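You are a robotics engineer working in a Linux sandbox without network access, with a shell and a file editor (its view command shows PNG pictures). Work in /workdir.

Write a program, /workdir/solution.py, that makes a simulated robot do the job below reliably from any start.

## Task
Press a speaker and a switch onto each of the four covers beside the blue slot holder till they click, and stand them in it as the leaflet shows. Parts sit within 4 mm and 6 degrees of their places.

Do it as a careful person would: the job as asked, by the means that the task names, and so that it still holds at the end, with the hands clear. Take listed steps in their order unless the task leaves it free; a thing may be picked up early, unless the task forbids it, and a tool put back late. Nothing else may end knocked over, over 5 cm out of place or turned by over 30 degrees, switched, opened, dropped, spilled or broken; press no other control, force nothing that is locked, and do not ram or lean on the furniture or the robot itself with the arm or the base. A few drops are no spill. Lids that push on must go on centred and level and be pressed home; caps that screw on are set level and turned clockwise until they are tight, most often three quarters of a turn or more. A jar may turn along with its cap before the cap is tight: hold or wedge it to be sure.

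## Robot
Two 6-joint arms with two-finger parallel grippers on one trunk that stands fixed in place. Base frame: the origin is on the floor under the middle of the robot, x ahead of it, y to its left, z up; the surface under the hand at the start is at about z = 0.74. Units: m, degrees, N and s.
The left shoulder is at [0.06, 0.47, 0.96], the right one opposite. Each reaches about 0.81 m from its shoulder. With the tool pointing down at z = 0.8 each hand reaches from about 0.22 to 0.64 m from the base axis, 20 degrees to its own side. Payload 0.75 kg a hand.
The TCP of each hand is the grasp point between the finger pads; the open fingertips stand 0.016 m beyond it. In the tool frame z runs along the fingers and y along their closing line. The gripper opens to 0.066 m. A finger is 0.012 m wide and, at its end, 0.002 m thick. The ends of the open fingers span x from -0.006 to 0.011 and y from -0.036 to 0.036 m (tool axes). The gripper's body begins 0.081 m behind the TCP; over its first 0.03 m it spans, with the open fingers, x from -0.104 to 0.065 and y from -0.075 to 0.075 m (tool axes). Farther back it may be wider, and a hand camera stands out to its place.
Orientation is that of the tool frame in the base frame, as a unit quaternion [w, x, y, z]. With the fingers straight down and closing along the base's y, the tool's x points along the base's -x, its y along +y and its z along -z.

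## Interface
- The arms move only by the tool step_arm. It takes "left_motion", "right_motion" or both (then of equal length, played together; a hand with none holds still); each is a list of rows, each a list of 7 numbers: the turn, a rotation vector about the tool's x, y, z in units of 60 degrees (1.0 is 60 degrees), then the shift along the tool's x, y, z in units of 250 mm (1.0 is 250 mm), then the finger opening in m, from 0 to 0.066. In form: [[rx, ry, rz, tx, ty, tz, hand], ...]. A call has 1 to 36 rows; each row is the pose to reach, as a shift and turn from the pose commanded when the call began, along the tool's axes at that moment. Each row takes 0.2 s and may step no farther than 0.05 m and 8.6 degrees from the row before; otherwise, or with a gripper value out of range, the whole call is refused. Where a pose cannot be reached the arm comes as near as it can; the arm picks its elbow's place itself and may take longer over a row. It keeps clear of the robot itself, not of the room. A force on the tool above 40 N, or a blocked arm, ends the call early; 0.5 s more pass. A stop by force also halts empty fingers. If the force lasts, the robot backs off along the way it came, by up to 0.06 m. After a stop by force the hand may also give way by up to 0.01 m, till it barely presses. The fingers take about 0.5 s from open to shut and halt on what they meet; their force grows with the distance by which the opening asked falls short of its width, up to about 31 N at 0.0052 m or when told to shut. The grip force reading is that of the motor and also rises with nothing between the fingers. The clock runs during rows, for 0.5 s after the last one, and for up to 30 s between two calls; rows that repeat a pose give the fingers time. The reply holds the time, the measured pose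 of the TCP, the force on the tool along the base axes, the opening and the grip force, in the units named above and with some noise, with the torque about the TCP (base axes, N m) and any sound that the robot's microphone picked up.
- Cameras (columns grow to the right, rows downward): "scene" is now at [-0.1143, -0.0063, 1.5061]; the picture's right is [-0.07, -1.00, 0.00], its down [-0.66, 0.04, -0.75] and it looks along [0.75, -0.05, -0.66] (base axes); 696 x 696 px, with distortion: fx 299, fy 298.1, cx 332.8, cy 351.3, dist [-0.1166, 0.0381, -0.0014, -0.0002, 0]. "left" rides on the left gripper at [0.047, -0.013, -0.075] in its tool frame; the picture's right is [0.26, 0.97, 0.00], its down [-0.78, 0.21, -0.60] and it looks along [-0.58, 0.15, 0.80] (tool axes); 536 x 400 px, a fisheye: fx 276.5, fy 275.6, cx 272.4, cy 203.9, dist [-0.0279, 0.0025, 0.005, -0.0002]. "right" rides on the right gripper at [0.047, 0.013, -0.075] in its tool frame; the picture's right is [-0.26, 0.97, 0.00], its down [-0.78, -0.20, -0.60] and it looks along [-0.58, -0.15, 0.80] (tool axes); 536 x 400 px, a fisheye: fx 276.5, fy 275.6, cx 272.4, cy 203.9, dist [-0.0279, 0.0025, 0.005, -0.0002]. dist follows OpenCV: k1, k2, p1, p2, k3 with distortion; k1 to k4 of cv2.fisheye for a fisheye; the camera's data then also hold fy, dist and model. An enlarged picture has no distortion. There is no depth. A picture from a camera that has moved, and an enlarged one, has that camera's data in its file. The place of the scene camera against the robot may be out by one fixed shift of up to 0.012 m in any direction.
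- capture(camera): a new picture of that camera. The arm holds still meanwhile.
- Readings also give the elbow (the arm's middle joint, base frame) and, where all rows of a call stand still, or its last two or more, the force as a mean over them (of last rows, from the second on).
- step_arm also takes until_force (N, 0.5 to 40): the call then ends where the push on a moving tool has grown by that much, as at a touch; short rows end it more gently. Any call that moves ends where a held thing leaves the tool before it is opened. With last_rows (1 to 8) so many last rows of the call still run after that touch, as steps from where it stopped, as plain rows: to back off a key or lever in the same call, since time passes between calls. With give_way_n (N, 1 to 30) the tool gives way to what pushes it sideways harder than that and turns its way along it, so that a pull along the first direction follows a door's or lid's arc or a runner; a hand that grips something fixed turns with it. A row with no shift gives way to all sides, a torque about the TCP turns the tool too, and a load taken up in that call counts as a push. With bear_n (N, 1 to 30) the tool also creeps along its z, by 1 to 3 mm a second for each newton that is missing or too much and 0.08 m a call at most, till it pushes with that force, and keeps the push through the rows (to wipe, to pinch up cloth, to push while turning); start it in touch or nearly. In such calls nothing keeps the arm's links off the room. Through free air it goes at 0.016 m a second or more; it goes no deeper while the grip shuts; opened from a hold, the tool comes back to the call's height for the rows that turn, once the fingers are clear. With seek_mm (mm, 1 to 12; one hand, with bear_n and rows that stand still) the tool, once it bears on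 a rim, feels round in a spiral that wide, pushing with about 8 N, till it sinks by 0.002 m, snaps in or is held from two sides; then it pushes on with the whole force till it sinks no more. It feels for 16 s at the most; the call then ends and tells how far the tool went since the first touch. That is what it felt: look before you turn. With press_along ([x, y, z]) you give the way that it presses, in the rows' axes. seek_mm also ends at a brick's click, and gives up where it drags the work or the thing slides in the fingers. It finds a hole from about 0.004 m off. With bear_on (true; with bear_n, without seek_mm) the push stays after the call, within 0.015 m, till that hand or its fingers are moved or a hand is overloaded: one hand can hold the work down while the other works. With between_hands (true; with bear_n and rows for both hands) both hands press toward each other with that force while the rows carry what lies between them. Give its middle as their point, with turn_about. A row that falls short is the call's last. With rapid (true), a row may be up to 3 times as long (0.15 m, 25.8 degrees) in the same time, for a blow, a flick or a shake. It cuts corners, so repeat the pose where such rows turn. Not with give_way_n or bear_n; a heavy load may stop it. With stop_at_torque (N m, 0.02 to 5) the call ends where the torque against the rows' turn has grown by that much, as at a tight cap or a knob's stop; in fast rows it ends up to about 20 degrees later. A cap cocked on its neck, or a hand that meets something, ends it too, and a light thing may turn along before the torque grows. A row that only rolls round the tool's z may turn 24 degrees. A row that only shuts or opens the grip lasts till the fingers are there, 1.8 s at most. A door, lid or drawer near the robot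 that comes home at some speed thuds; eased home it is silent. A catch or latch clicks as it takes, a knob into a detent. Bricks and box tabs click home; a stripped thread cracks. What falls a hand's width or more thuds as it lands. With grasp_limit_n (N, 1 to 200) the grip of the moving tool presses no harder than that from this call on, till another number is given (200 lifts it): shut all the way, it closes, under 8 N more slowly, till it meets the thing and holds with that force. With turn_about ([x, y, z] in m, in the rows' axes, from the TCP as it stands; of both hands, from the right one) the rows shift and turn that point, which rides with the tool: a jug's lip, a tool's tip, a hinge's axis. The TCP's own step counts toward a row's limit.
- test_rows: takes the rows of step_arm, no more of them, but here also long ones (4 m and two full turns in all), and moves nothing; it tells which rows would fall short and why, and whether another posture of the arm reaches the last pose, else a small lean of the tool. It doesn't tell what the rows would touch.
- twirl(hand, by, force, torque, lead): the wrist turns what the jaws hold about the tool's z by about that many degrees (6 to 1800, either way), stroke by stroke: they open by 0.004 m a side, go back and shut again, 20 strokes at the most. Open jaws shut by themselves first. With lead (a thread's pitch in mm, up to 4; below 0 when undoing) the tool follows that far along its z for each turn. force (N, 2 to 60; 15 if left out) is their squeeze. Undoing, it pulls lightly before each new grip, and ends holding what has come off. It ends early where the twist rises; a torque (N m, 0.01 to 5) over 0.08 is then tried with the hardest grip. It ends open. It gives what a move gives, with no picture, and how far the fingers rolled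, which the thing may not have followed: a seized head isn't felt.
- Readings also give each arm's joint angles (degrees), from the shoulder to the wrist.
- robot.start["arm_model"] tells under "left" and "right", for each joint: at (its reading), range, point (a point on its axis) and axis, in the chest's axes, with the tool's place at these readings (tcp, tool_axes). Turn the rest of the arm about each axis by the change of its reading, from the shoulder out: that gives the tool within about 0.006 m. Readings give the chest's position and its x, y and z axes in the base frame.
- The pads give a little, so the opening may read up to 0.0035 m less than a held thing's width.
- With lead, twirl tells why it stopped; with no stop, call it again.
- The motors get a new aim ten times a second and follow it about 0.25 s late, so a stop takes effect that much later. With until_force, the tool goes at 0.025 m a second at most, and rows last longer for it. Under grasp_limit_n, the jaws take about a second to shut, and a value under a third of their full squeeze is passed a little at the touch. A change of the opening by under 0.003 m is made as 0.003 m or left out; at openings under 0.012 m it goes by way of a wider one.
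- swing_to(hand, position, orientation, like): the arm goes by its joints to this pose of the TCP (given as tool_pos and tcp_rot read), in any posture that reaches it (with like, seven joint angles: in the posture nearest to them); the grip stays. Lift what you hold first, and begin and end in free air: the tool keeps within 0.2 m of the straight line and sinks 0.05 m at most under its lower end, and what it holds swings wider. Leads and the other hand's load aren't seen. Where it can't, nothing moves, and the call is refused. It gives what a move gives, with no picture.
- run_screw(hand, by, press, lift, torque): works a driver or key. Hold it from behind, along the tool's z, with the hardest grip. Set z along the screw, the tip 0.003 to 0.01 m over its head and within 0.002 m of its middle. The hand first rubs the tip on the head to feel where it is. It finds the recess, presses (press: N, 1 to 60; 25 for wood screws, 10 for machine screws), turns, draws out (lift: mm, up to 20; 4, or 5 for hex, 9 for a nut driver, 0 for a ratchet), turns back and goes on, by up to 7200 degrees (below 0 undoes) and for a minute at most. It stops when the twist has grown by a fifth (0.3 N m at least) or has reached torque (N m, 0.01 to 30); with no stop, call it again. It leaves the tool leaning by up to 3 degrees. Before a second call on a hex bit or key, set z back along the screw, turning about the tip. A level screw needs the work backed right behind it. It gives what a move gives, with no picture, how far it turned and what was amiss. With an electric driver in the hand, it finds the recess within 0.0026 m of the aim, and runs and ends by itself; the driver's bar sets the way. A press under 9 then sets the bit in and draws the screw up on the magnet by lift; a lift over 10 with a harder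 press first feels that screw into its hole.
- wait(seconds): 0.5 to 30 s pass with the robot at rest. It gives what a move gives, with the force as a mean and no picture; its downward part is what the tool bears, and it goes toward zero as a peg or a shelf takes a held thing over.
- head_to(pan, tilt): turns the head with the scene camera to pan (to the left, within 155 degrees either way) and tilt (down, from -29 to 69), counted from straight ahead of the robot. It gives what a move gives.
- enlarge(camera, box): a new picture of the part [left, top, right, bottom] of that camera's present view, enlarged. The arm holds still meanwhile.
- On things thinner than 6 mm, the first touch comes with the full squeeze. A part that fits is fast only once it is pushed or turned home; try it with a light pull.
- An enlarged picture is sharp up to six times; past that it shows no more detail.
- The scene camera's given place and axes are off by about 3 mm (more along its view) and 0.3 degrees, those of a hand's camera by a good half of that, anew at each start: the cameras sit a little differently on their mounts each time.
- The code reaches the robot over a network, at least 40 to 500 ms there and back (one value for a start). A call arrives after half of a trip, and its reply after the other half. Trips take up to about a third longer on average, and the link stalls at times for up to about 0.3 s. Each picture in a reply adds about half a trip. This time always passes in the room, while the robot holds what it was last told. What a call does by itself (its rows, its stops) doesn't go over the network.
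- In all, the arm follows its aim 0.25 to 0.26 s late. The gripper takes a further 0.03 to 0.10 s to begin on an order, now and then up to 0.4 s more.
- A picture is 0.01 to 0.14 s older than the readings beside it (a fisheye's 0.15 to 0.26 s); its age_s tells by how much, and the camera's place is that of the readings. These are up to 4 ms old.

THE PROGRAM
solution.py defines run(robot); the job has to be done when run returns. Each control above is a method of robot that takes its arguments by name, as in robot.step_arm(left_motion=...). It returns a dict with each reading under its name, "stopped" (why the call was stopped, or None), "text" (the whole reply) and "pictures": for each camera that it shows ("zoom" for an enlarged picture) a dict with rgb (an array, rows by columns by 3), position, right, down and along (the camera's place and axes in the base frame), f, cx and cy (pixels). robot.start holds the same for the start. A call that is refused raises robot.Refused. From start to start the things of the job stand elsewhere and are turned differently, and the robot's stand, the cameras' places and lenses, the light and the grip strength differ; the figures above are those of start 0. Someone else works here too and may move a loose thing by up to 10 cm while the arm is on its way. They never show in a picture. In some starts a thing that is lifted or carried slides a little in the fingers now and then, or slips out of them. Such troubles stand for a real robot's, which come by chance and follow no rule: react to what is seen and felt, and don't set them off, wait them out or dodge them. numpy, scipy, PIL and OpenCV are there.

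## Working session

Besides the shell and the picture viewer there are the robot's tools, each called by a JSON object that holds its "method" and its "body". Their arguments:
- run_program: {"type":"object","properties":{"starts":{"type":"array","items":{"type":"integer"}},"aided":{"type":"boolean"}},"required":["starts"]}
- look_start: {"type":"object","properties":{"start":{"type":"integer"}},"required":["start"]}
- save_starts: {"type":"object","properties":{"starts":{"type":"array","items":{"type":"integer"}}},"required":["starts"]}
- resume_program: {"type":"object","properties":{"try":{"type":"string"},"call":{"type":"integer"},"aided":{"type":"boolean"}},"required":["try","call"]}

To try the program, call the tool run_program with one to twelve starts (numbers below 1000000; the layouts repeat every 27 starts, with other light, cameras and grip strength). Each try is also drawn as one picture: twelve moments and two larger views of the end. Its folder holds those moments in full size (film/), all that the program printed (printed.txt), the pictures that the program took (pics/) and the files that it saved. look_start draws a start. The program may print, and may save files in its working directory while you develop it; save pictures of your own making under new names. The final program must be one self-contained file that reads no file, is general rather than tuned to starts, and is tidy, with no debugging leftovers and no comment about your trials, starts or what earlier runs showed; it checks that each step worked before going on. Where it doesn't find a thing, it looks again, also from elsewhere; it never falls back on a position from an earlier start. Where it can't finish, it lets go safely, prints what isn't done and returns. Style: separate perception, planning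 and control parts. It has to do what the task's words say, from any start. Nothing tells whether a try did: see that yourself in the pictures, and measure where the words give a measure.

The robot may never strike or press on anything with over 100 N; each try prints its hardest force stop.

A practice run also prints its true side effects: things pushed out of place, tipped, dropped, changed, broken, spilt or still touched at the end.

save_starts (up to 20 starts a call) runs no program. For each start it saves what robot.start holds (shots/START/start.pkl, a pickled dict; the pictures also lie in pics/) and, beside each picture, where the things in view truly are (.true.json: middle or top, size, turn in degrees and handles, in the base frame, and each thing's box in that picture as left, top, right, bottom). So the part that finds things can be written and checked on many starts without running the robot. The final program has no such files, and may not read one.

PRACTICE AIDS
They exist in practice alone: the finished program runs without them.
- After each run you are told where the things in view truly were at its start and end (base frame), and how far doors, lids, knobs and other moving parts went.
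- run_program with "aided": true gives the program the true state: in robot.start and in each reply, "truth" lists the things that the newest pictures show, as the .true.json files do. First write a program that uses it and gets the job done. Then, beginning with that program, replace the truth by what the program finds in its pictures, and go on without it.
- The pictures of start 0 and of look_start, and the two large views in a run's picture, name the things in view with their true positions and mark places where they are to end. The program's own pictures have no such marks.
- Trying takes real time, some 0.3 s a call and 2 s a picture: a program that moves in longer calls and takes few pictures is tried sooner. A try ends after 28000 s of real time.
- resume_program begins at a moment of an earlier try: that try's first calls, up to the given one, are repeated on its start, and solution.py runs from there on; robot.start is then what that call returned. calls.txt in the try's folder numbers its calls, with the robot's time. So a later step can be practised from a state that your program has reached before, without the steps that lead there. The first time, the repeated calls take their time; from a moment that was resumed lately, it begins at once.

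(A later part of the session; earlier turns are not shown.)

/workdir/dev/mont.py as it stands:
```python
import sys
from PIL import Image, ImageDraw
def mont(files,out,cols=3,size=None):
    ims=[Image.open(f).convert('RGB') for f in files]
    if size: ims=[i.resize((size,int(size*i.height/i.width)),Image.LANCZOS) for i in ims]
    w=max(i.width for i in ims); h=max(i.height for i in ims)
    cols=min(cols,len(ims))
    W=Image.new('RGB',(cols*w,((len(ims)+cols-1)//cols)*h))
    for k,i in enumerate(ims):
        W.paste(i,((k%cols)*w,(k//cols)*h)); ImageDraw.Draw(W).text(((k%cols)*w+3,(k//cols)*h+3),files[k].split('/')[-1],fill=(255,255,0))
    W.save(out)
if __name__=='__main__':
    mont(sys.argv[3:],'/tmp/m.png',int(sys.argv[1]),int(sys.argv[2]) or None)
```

{"method": "run_program", "body": {"starts": [0,1,2,3,4,5,6,7,8,9]}}

```text
start 0: the program ran to its end; ended at 5 s after 7 calls; force stops 0; side effects: none; picture: runs/010_start0/film.png
truly, at the start (base frame, m): bare safe cover middle [0.399, -0.056, 0.749], turned -87.0 degrees; bare safe cover middle [0.402, -0.232, 0.749], turned -159.0 degrees; bare safe cover middle [0.603, -0.055, 0.749], turned -84.0 degrees; bare safe cover middle [0.626, -0.212, 0.749], turned -93.0 degrees; green safe speaker middle [0.4, 0.172, 0.756], turned -90.0 degrees; silver power switch middle [0.307, 0.181, 0.743], turned -80.0 degrees; green safe speaker middle [0.4, 0.136, 0.756], turned -90.0 degrees; silver power switch middle [0.302, 0.112, 0.743], turned 73.0 degrees; green safe speaker middle [0.4, 0.1, 0.756], turned -90.0 degrees; silver power switch middle [0.302, 0.053, 0.743], turned 77.0 degrees; green safe speaker middle [0.4, 0.064, 0.756], turned -90.0 degrees; silver power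 switch middle [0.358, 0.064, 0.757], turned -90.0 degrees; white parts board middle [0.378, 0.118, 0.747], turned -90.0 degrees; grey tray middle [0.415, 0.305, 0.751], turned -90.0 degrees
truly, at the end (base frame, m): bare safe cover middle [0.399, -0.056, 0.749], turned -87.0 degrees; bare safe cover middle [0.402, -0.232, 0.749], turned -159.0 degrees; bare safe cover middle [0.603, -0.055, 0.749], turned -84.0 degrees; bare safe cover middle [0.626, -0.212, 0.749], turned -93.0 degrees; green safe speaker middle [0.4, 0.172, 0.756], turned -90.0 degrees; silver power switch middle [0.307, 0.181, 0.743], turned -80.0 degrees; green safe speaker middle [0.4, 0.136, 0.756], turned -90.0 degrees; silver power switch middle [0.302, 0.112, 0.743], turned 73.0 degrees; green safe speaker middle [0.4, 0.1, 0.756], turned -90.0 degrees; silver power switch middle [0.302, 0.053, 0.743], turned 77.0 degrees; green safe speaker middle [0.4, 0.064, 0.756], turned -90.0 degrees; silver power switch middle [0.358, 0.064, 0.757], turned -90.0 degrees; yellow cloth middle [0.452, 0.537, 0.756], its own corners [[0.421, 0.619, 0.741], [0.372, 0.531, 0.76], [0.416, 0.433, 0.741], [0.537, 0.543, 0.741]], 30% lying open; grey tray middle [0.415, 0.305, 0.751], turned -90.0 degrees; green circuit board middle [0.535, -0.467, 0.752], turned -90.0 degrees; green test cell middle [0.615, 0.43, 0.765], turned -90.0 degrees

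start 1: the program ran to its end; ended at 7 s after 7 calls; force stops 0; side effects: none; picture: runs/010_start1/film.png
truly, at the start (base frame, m): bare safe cover middle [0.417, -0.116, 0.749], turned -85.0 degrees; bare safe cover middle [0.413, -0.292, 0.749], turned -70.0 degrees; bare safe cover middle [0.599, -0.071, 0.749], turned -10.0 degrees; bare safe cover middle [0.643, -0.284, 0.749], turned -44.0 degrees; green safe speaker middle [0.403, 0.166, 0.756], turned -86.0 degrees; silver power switch middle [0.332, 0.141, 0.747], turned -150.0 degrees; green safe speaker middle [0.406, 0.13, 0.756], turned -86.0 degrees; silver power switch middle [0.297, 0.098, 0.743], turned -163.0 degrees; green safe speaker middle [0.408, 0.094, 0.756], turned -86.0 degrees; silver power switch middle [0.337, -0.014, 0.743], turned -168.0 degrees; green safe speaker middle [0.411, 0.058, 0.756], turned -86.0 degrees; silver power switch middle [0.369, 0.056, 0.757], turned -86.0 degrees; white parts board middle [0.385, 0.111, 0.747], turned -86.0 degrees; grey tray middle [0.415, 0.305, 0.751], turned -90.0 degrees
truly, at the end (base frame, m): bare safe cover middle [0.417, -0.116, 0.749], turned -85.0 degrees; bare safe cover middle [0.413, -0.292, 0.749], turned -70.0 degrees; bare safe cover middle [0.599, -0.071, 0.749], turned -10.0 degrees; bare safe cover middle [0.643, -0.284, 0.749], turned -44.0 degrees; green safe speaker middle [0.403, 0.166, 0.756], turned -86.0 degrees; silver power switch middle [0.332, 0.141, 0.747], turned -150.0 degrees; green safe speaker middle [0.406, 0.13, 0.756], turned -86.0 degrees; silver power switch middle [0.297, 0.098, 0.743], turned -163.0 degrees; green safe speaker middle [0.408, 0.094, 0.756], turned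 -86.0 degrees; silver power switch middle [0.337, -0.014, 0.743], turned -168.0 degrees; green safe speaker middle [0.411, 0.058, 0.756], turned -86.0 degrees; silver power switch middle [0.369, 0.056, 0.757], turned -86.0 degrees; yellow cloth middle [0.452, 0.537, 0.756], its own corners [[0.421, 0.619, 0.741], [0.372, 0.531, 0.76], [0.416, 0.433, 0.741], [0.537, 0.543, 0.741]], 30% lying open; grey tray middle [0.415, 0.305, 0.751], turned -90.0 degrees; green circuit board middle [0.535, -0.467, 0.752], turned -90.0 degrees; green test cell middle [0.615, 0.43, 0.765], turned -90.0 degrees

start 2: the program ran to its end; ended at 5 s after 7 calls; force stops 0; side effects: none; picture: runs/010_start2/film.png
truly, at the start (base frame, m): bare safe cover middle [0.394, -0.043, 0.749], turned -89.0 degrees; bare safe cover middle [0.387, -0.255, 0.749], turned -165.0 degrees; bare safe cover middle [0.572, -0.051, 0.749], turned -87.0 degrees; bare safe cover middle [0.587, -0.21, 0.749], turned 0.0 degrees; green safe speaker middle [0.4, 0.169, 0.756], turned -91.0 degrees; silver power switch middle [0.311, 0.18, 0.743], turned -82.0 degrees; green safe speaker middle [0.399, 0.133, 0.756], turned -91.0 degrees; silver power switch middle [0.357, 0.133, 0.757], turned -91.0 degrees; green safe speaker middle [0.399, 0.097, 0.756], turned -91.0 degrees; silver power switch middle [0.3, 0.056, 0.743], turned 90.0 degrees; green safe speaker middle [0.398, 0.061, 0.756], turned -91.0 degrees; silver power switch middle [0.318, 0.111, 0.743], turned 51.0 degrees; white parts board middle [0.377, 0.115, 0.747], turned -91.0 degrees; grey tray middle [0.415, 0.305, 0.751], turned -90.0 degrees
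truly, at the end (base frame, m): bare safe cover middle [0.394, -0.043, 0.749], turned -89.0 degrees; bare safe cover middle [0.387, -0.255, 0.749], turned -165.0 degrees; bare safe cover middle [0.572, -0.051, 0.749], turned -87.0 degrees; bare safe cover middle [0.587, -0.21, 0.749], turned 0.0 degrees; green safe speaker middle [0.4, 0.169, 0.756], turned -91.0 degrees; silver power switch middle [0.311, 0.18, 0.743], turned -82.0 degrees; green safe speaker middle [0.399, 0.133, 0.756], turned -91.0 degrees; silver power switch middle [0.357, 0.133, 0.757], turned -91.0 degrees; green safe speaker middle [0.399, 0.097, 0.756], turned -91.0 degrees; silver power switch middle [0.3, 0.056, 0.743], turned 90.0 degrees; green safe speaker middle [0.398, 0.061, 0.756], turned -91.0 degrees; silver power switch middle [0.318, 0.111, 0.743], turned 51.0 degrees; yellow cloth middle [0.452, 0.537, 0.756], its own corners [[0.421, 0.619, 0.741], [0.372, 0.531, 0.76], [0.416, 0.433, 0.741], [0.537, 0.543, 0.741]], 30% lying open; grey tray middle [0.415, 0.305, 0.751], turned -90.0 degrees; green circuit board middle [0.535, -0.467, 0.752], turned -90.0 degrees; green test cell middle [0.615, 0.43, 0.765], turned -90.0 degrees

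start 3: the program ran to its end; ended at 6 s after 7 calls; force stops 0; side effects: none; picture: runs/010_start3/film.png
truly, at the start (base frame, m): bare safe cover middle [0.398, 0.041, 0.749], turned -95.0 degrees; bare safe cover middle [0.405, -0.115, 0.749], turned -90.0 degrees; bare safe cover middle [0.604, 0.04, 0.749], turned -92.0 degrees; bare safe cover middle [0.585, -0.115, 0.749], turned -90.0 degrees; green safe speaker middle [0.417, 0.274, 0.756], turned -94.0 degrees; silver power switch middle [0.362, 0.286, 0.749], turned 83.0 degrees; green safe speaker middle [0.415, 0.238, 0.756], turned -94.0 degrees; silver power switch middle [0.31, 0.25, 0.743], turned 16.0 degrees; green safe speaker middle [0.412, 0.202, 0.756], turned -94.0 degrees; silver power switch middle [0.31, 0.144, 0.743], turned 17.0 degrees; green safe speaker middle [0.409, 0.166, 0.756], turned -94.0 degrees; silver power switch middle [0.305, 0.2, 0.743], turned 156.0 degrees; white parts board middle [0.391, 0.221, 0.747], turned -94.0 degrees; grey tray middle [0.415, 0.405, 0.751], turned -90.0 degrees; green test cell middle [0.66, 0.44, 0.765], turned -90.0 degrees; green test cell middle [0.615, 0.53, 0.765], turned -90.0 degrees
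truly, at the end (base frame, m): bare safe cover middle [0.398, 0.041, 0.749], turned -95.0 degrees; bare safe cover middle [0.405, -0.115, 0.749], turned -90.0 degrees; bare safe cover middle [0.604, 0.04, 0.749], turned -92.0 degrees; bare safe cover middle [0.585, -0.115, 0.749], turned -90.0 degrees; green safe speaker middle [0.417, 0.274, 0.756], turned -94.0 degrees; silver power switch middle [0.362, 0.286, 0.749], turned 83.0 degrees; green safe speaker middle [0.415, 0.238, 0.756], turned -94.0 degrees; silver power switch middle [0.31, 0.25, 0.743], turned 16.0 degrees; green safe speaker middle [0.412, 0.202, 0.756], turned -94.0 degrees; silver power switch middle [0.31, 0.144, 0.743], turned 17.0 degrees; green safe speaker middle [0.409, 0.166, 0.756], turned -94.0 degrees; silver power switch middle [0.305, 0.2, 0.743], turned 156.0 degrees; grey tray middle [0.415, 0.405, 0.751], turned -90.0 degrees; yellow cloth middle [0.452, 0.637, 0.756], its own corners [[0.421, 0.719, 0.741], [0.372, 0.631, 0.76], [0.416, 0.533, 0.741], [0.537, 0.643, 0.741]], 30% lying open; red door shell middle [0.535, -0.534, 0.748], turned -90.0 degrees; green circuit board middle [0.535, -0.367, 0.752], turned -90.0 degrees

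start 4: the program ran to its end; ended at 5 s after 7 calls; force stops 0; side effects: none; picture: runs/010_start4/film.png
truly, at the start (base frame, m): bare safe cover middle [0.355, -0.11, 0.749], turned -90.0 degrees; bare safe cover middle [0.367, -0.264, 0.749], turned -176.0 degrees; bare safe cover middle [0.598, -0.097, 0.749], turned -7.0 degrees; bare safe cover middle [0.553, -0.299, 0.749], turned -27.0 degrees; green safe speaker middle [0.368, 0.103, 0.756], turned -89.0 degrees; silver power switch middle [0.254, 0.133, 0.743], turned -35.0 degrees; green safe speaker middle [0.369, 0.067, 0.756], turned -89.0 degrees; silver power switch middle [0.29, 0.142, 0.743], turned -130.0 degrees; green safe speaker middle [0.369, 0.031, 0.756], turned -89.0 degrees; silver power switch middle [0.265, 0.036, 0.743], turned -163.0 degrees; green safe speaker middle [0.37, -0.005, 0.756], turned -89.0 degrees; silver power switch middle [0.32, 0.044, 0.749], turned -92.0 degrees; white parts board middle [0.347, 0.049, 0.747], turned -89.0 degrees; grey tray middle [0.365, 0.255, 0.751], turned -90.0 degrees; green test cell middle [0.61, 0.29, 0.765], turned -90.0 degrees; green test cell middle [0.565, 0.38, 0.765], turned -90.0 degrees
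truly, at the end (base frame, m): bare safe cover middle [0.355, -0.11, 0.749], turned -90.0 degrees; bare safe cover middle [0.367, -0.264, 0.749], turned -176.0 degrees; bare safe cover middle [0.598, -0.097, 0.749], turned -7.0 degrees; bare safe cover middle [0.553, -0.299, 0.749], turned -27.0 degrees; green safe speaker middle [0.368, 0.103, 0.756], turned -89.0 degrees; silver power switch middle [0.254, 0.133, 0.743], turned -35.0 degrees; green safe speaker middle [0.369, 0.067, 0.756], turned -89.0 degrees; silver power switch middle [0.29, 0.142, 0.743], turned -130.0 degrees; green safe speaker middle [0.369, 0.031, 0.756], turned -89.0 degrees; silver power switch middle [0.265, 0.036, 0.743], turned -163.0 degrees; green safe speaker middle [0.37, -0.005, 0.756], turned -89.0 degrees; silver power switch middle [0.32, 0.044, 0.749], turned -92.0 degrees; yellow cloth middle [0.402, 0.487, 0.756], its own corners [[0.371, 0.569, 0.741], [0.322, 0.481, 0.76], [0.366, 0.383, 0.741], [0.487, 0.493, 0.741]], 30% lying open; green circuit board middle [0.485, -0.517, 0.752], turned -90.0 degrees; grey tray middle [0.365, 0.255, 0.751], turned -90.0 degrees; black loupe middle [0.565, 0.44, 0.755], turned -90.0 degrees

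start 5: the program ran to its end; ended at 5 s after 7 calls; force stops 0; side effects: none; picture: runs/010_start5/film.png
truly, at the start (base frame, m): bare safe cover middle [0.385, -0.058, 0.749], turned -85.0 degrees; bare safe cover middle [0.393, -0.211, 0.749], turned -93.0 degrees; bare safe cover middle [0.599, -0.056, 0.749], turned -93.0 degrees; bare safe cover middle [0.594, -0.21, 0.749], turned -93.0 degrees; green safe speaker middle [0.403, 0.165, 0.756], turned -92.0 degrees; silver power switch middle [0.361, 0.166, 0.757], turned -92.0 degrees; green safe speaker middle [0.402, 0.129, 0.756], turned -92.0 degrees; silver power switch middle [0.301, 0.211, 0.743], turned 30.0 degrees; green safe speaker middle [0.401, 0.093, 0.756], turned -92.0 degrees; silver power switch middle [0.331, 0.097, 0.747], turned -170.0 degrees; green safe speaker middle [0.4, 0.057, 0.756], turned -92.0 degrees; silver power switch middle [0.305, 0.049, 0.743], turned -52.0 degrees; grey tray middle [0.415, 0.305, 0.751], turned -90.0 degrees; white parts board middle [0.38, 0.112, 0.747], turned -92.0 degrees; green test cell middle [0.66, 0.34, 0.765], turned -90.0 degrees; green test cell middle [0.615, 0.43, 0.765], turned -90.0 degrees
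truly, at the end (base frame, m): bare safe cover middle [0.385, -0.058, 0.749], turned -85.0 degrees; bare safe cover middle [0.393, -0.211, 0.749], turned -93.0 degrees; bare safe cover middle [0.599, -0.056, 0.749], turned -93.0 degrees; bare safe cover middle [0.594, -0.21, 0.749], turned -93.0 degrees; green safe speaker middle [0.403, 0.165, 0.756], turned -92.0 degrees; silver power switch middle [0.361, 0.166, 0.757], turned -92.0 degrees; green safe speaker middle [0.402, 0.129, 0.756], turned -92.0 degrees; silver power switch middle [0.301, 0.211, 0.743], turned 30.0 degrees; green safe speaker middle [0.401, 0.093, 0.756], turned -92.0 degrees; silver power switch middle [0.331, 0.097, 0.747], turned -170.0 degrees; green safe speaker middle [0.4, 0.057, 0.756], turned -92.0 degrees; silver power switch middle [0.305, 0.049, 0.743], turned -52.0 degrees; yellow cloth middle [0.452, 0.537, 0.756], its own corners [[0.421, 0.619, 0.741], [0.372, 0.532, 0.76], [0.416, 0.433, 0.741], [0.537, 0.543, 0.741]], 30% lying open; grey tray middle [0.415, 0.305, 0.751], turned -90.0 degrees; green circuit board middle [0.535, -0.467, 0.752], turned -90.0 degrees; green test cell middle [0.615, 0.43, 0.765], turned -90.0 degrees

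start 6: the program ran to its end; ended at 7 s after 7 calls; force stops 0; side effects: none; picture: runs/010_start6/film.png
truly, at the start (base frame, m): bare safe cover middle [0.344, -0.006, 0.749], turned -93.0 degrees; bare safe cover middle [0.332, -0.153, 0.749], turned -88.0 degrees; bare safe cover middle [0.541, -0.026, 0.749], turned -129.0 degrees; bare safe cover middle [0.563, -0.238, 0.749], turned 68.0 degrees; green safe speaker middle [0.36, 0.219, 0.756], turned -85.0 degrees; silver power switch middle [0.299, 0.205, 0.749], turned 175.0 degrees; green safe speaker middle [0.363, 0.183, 0.756], turned -85.0 degrees; silver power switch middle [0.252, 0.284, 0.743], turned -168.0 degrees; green safe speaker middle [0.366, 0.147, 0.756], turned -85.0 degrees; silver power switch middle [0.311, 0.096, 0.752], turned -81.0 degrees; green safe speaker middle [0.369, 0.111, 0.756], turned -85.0 degrees; silver power switch middle [0.258, 0.1, 0.743], turned 21.0 degrees; grey tray middle [0.365, 0.355, 0.751], turned -90.0 degrees; white parts board middle [0.342, 0.163, 0.747], turned -85.0 degrees; green test cell middle [0.61, 0.39, 0.765], turned -90.0 degrees; green test cell middle [0.565, 0.48, 0.765], turned -90.0 degrees
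truly, at the end (base frame, m): bare safe cover middle [0.344, -0.006, 0.749], turned -93.0 degrees; bare safe cover middle [0.332, -0.153, 0.749], turned -88.0 degrees; bare safe cover middle [0.541, -0.026, 0.749], turned -129.0 degrees; bare safe cover middle [0.563, -0.238, 0.749], turned 68.0 degrees; green safe speaker middle [0.36, 0.219, 0.756], turned -85.0 degrees; silver power switch middle [0.299, 0.205, 0.749], turned 175.0 degrees; green safe speaker middle [0.363, 0.183, 0.756], turned -85.0 degrees; silver power switch middle [0.252, 0.284, 0.743], turned -168.0 degrees; green safe speaker middle [0.366, 0.147, 0.756], turned -85.0 degrees; silver power switch middle [0.311, 0.096, 0.752], turned -81.0 degrees; green safe speaker middle [0.369, 0.111, 0.756], turned -85.0 degrees; silver power switch middle [0.258, 0.1, 0.743], turned 21.0 degrees; grey tray middle [0.365, 0.355, 0.751], turned -90.0 degrees; yellow cloth middle [0.402, 0.587, 0.756], its own corners [[0.371, 0.669, 0.741], [0.322, 0.581, 0.76], [0.366, 0.483, 0.741], [0.487, 0.593, 0.741]], 30% lying open; green circuit board middle [0.485, -0.417, 0.752], turned -90.0 degrees; red door shell middle [0.485, -0.584, 0.748], turned -90.0 degrees

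start 7: the program ran to its end; ended at 6 s after 7 calls; force stops 0; side effects: none; picture: runs/010_start7/film.png
truly, at the start (base frame, m): bare safe cover middle [0.355, -0.01, 0.749], turned -90.0 degrees; bare safe cover middle [0.341, -0.16, 0.749], turned -90.0 degrees; bare safe cover middle [0.564, -0.014, 0.749], turned -93.0 degrees; bare safe cover middle [0.565, -0.223, 0.749], turned 123.0 degrees; green safe speaker middle [0.35, 0.202, 0.756], turned -85.0 degrees; silver power switch middle [0.266, 0.238, 0.743], turned 116.0 degrees; green safe speaker middle [0.354, 0.167, 0.756], turned -85.0 degrees; silver power switch middle [0.263, 0.194, 0.743], turned -68.0 degrees; green safe speaker middle [0.357, 0.131, 0.756], turned -85.0 degrees; silver power switch middle [0.268, 0.118, 0.743], turned -101.0 degrees; green safe speaker middle [0.361, 0.095, 0.756], turned -85.0 degrees; silver power switch middle [0.322, 0.113, 0.749], turned 26.0 degrees; white parts board middle [0.334, 0.147, 0.747], turned -85.0 degrees; grey tray middle [0.365, 0.355, 0.751], turned -90.0 degrees; green circuit board middle [0.485, -0.417, 0.752], turned -90.0 degrees; green test cell middle [0.61, 0.39, 0.765], turned -90.0 degrees
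truly, at the end (base frame, m): bare safe cover middle [0.355, -0.01, 0.749], turned -90.0 degrees; bare safe cover middle [0.341, -0.16, 0.749], turned -90.0 degrees; bare safe cover middle [0.564, -0.014, 0.749], turned -93.0 degrees; bare safe cover middle [0.565, -0.223, 0.749], turned 123.0 degrees; green safe speaker middle [0.35, 0.202, 0.756], turned -85.0 degrees; silver power switch middle [0.266, 0.238, 0.743], turned 116.0 degrees; green safe speaker middle [0.354, 0.167, 0.756], turned -85.0 degrees; silver power switch middle [0.263, 0.194, 0.743], turned -68.0 degrees; green safe speaker middle [0.357, 0.131, 0.756], turned -85.0 degrees; silver power switch middle [0.268, 0.118, 0.743], turned -101.0 degrees; green safe speaker middle [0.361, 0.095, 0.756], turned -85.0 degrees; silver power switch middle [0.322, 0.113, 0.749], turned 26.0 degrees; grey tray middle [0.365, 0.355, 0.751], turned -90.0 degrees; yellow cloth middle [0.402, 0.587, 0.756], its own corners [[0.371, 0.669, 0.741], [0.322, 0.581, 0.76], [0.366, 0.483, 0.741], [0.487, 0.593, 0.741]], 30% lying open; green circuit board middle [0.485, -0.417, 0.752], turned -90.0 degrees; red door shell middle [0.485, -0.584, 0.748], turned -90.0 degrees

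start 8: the program ran to its end; ended at 8 s after 7 calls; force stops 0; side effects: none; picture: runs/010_start8/film.png
truly, at the start (base frame, m): bare safe cover middle [0.343, -0.014, 0.749], turned -95.0 degrees; bare safe cover middle [0.355, -0.165, 0.749], turned -90.0 degrees; bare safe cover middle [0.543, -0.031, 0.749], turned -99.0 degrees; bare safe cover middle [0.533, -0.248, 0.749], turned -73.0 degrees; green safe speaker middle [0.357, 0.206, 0.756], turned -93.0 degrees; silver power switch middle [0.317, 0.232, 0.748], turned 87.0 degrees; green safe speaker middle [0.355, 0.17, 0.756], turned -93.0 degrees; silver power switch middle [0.287, 0.185, 0.747], turned 177.0 degrees; green safe speaker middle [0.353, 0.134, 0.756], turned -93.0 degrees; silver power switch middle [0.314, 0.112, 0.75], turned 111.0 degrees; green safe speaker middle [0.351, 0.099, 0.756], turned -93.0 degrees; silver power switch middle [0.253, 0.087, 0.743], turned 131.0 degrees; white parts board middle [0.332, 0.154, 0.747], turned -93.0 degrees; grey tray middle [0.365, 0.355, 0.751], turned -90.0 degrees; green test cell middle [0.61, 0.39, 0.765], turned -90.0 degrees; green test cell middle [0.565, 0.48, 0.765], turned -90.0 degrees
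truly, at the end (base frame, m): bare safe cover middle [0.343, -0.014, 0.749], turned -95.0 degrees; bare safe cover middle [0.355, -0.165, 0.749], turned -90.0 degrees; bare safe cover middle [0.543, -0.031, 0.749], turned -99.0 degrees; bare safe cover middle [0.533, -0.248, 0.749], turned -73.0 degrees; green safe speaker middle [0.357, 0.206, 0.756], turned -93.0 degrees; silver power switch middle [0.317, 0.232, 0.748], turned 87.0 degrees; green safe speaker middle [0.355, 0.17, 0.756], turned -93.0 degrees; silver power switch middle [0.287, 0.185, 0.747], turned 177.0 degrees; green safe speaker middle [0.353, 0.134, 0.756], turned -93.0 degrees; silver power switch middle [0.314, 0.112, 0.75], turned 111.0 degrees; green safe speaker middle [0.351, 0.099, 0.756], turned -93.0 degrees; silver power switch middle [0.253, 0.087, 0.743], turned 131.0 degrees; grey tray middle [0.365, 0.355, 0.751], turned -90.0 degrees; yellow cloth middle [0.402, 0.587, 0.756], its own corners [[0.371, 0.669, 0.741], [0.322, 0.581, 0.76], [0.366, 0.483, 0.741], [0.487, 0.593, 0.741]], 30% lying open; green circuit board middle [0.485, -0.417, 0.752], turned -90.0 degrees; red door shell middle [0.485, -0.584, 0.748], turned -90.0 degrees

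start 9: the program ran to its end; ended at 6 s after 7 calls; force stops 0; side effects: none; picture: runs/010_start9/film.png
truly, at the start (base frame, m): bare safe cover middle [0.411, -0.111, 0.749], turned -89.0 degrees; bare safe cover middle [0.405, -0.265, 0.749], turned -90.0 degrees; bare safe cover middle [0.623, -0.145, 0.749], turned -88.0 degrees; bare safe cover middle [0.601, -0.343, 0.749], turned 81.0 degrees; green safe speaker middle [0.419, 0.105, 0.756], turned -98.0 degrees; silver power switch middle [0.351, 0.125, 0.747], turned 172.0 degrees; green safe speaker middle [0.414, 0.07, 0.756], turned -98.0 degrees; silver power switch middle [0.373, 0.075, 0.757], turned -98.0 degrees; green safe speaker middle [0.409, 0.034, 0.756], turned -98.0 degrees; silver power switch middle [0.304, 0.029, 0.743], turned -98.0 degrees; green safe speaker middle [0.404, -0.002, 0.756], turned -98.0 degrees; silver power switch middle [0.363, 0.004, 0.757], turned -98.0 degrees; white parts board middle [0.39, 0.055, 0.747], turned -98.0 degrees; grey tray middle [0.415, 0.255, 0.751], turned -90.0 degrees; green test cell middle [0.66, 0.29, 0.765], turned -90.0 degrees
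truly, at the end (base frame, m): bare safe cover middle [0.411, -0.111, 0.749], turned -89.0 degrees; bare safe cover middle [0.405, -0.265, 0.749], turned -90.0 degrees; bare safe cover middle [0.623, -0.145, 0.749], turned -88.0 degrees; bare safe cover middle [0.601, -0.343, 0.749], turned 81.0 degrees; green safe speaker middle [0.419, 0.105, 0.756], turned -98.0 degrees; silver power switch middle [0.351, 0.125, 0.747], turned 172.0 degrees; green safe speaker middle [0.414, 0.07, 0.756], turned -98.0 degrees; silver power switch middle [0.373, 0.075, 0.757], turned -98.0 degrees; green safe speaker middle [0.409, 0.034, 0.756], turned -98.0 degrees; silver power switch middle [0.304, 0.029, 0.743], turned -98.0 degrees; green safe speaker middle [0.404, -0.002, 0.756], turned -98.0 degrees; silver power switch middle [0.363, 0.004, 0.757], turned -98.0 degrees; yellow cloth middle [0.452, 0.487, 0.756], its own corners [[0.421, 0.569, 0.741], [0.372, 0.482, 0.76], [0.416, 0.383, 0.741], [0.537, 0.493, 0.741]], 30% lying open; grey tray middle [0.415, 0.255, 0.751], turned -90.0 degrees; green circuit board middle [0.535, -0.517, 0.752], turned -90.0 degrees; black loupe middle [0.615, 0.44, 0.755], turned -90.0 degrees
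```

```bash
cd /workdir; ls runs/010_start0/pics | grep png | tr '\n' ' '; python3 dev/mont.py 3 500 runs/010_start{1,6}/pics/*_zoom.png runs/010_start{5,8,9}/pics/006_zoom.png
```

```text
000_left.png 000_right.png 000_scene.png 004_scene.png 005_zoom.png 006_zoom.png 007_zoom.png 
```

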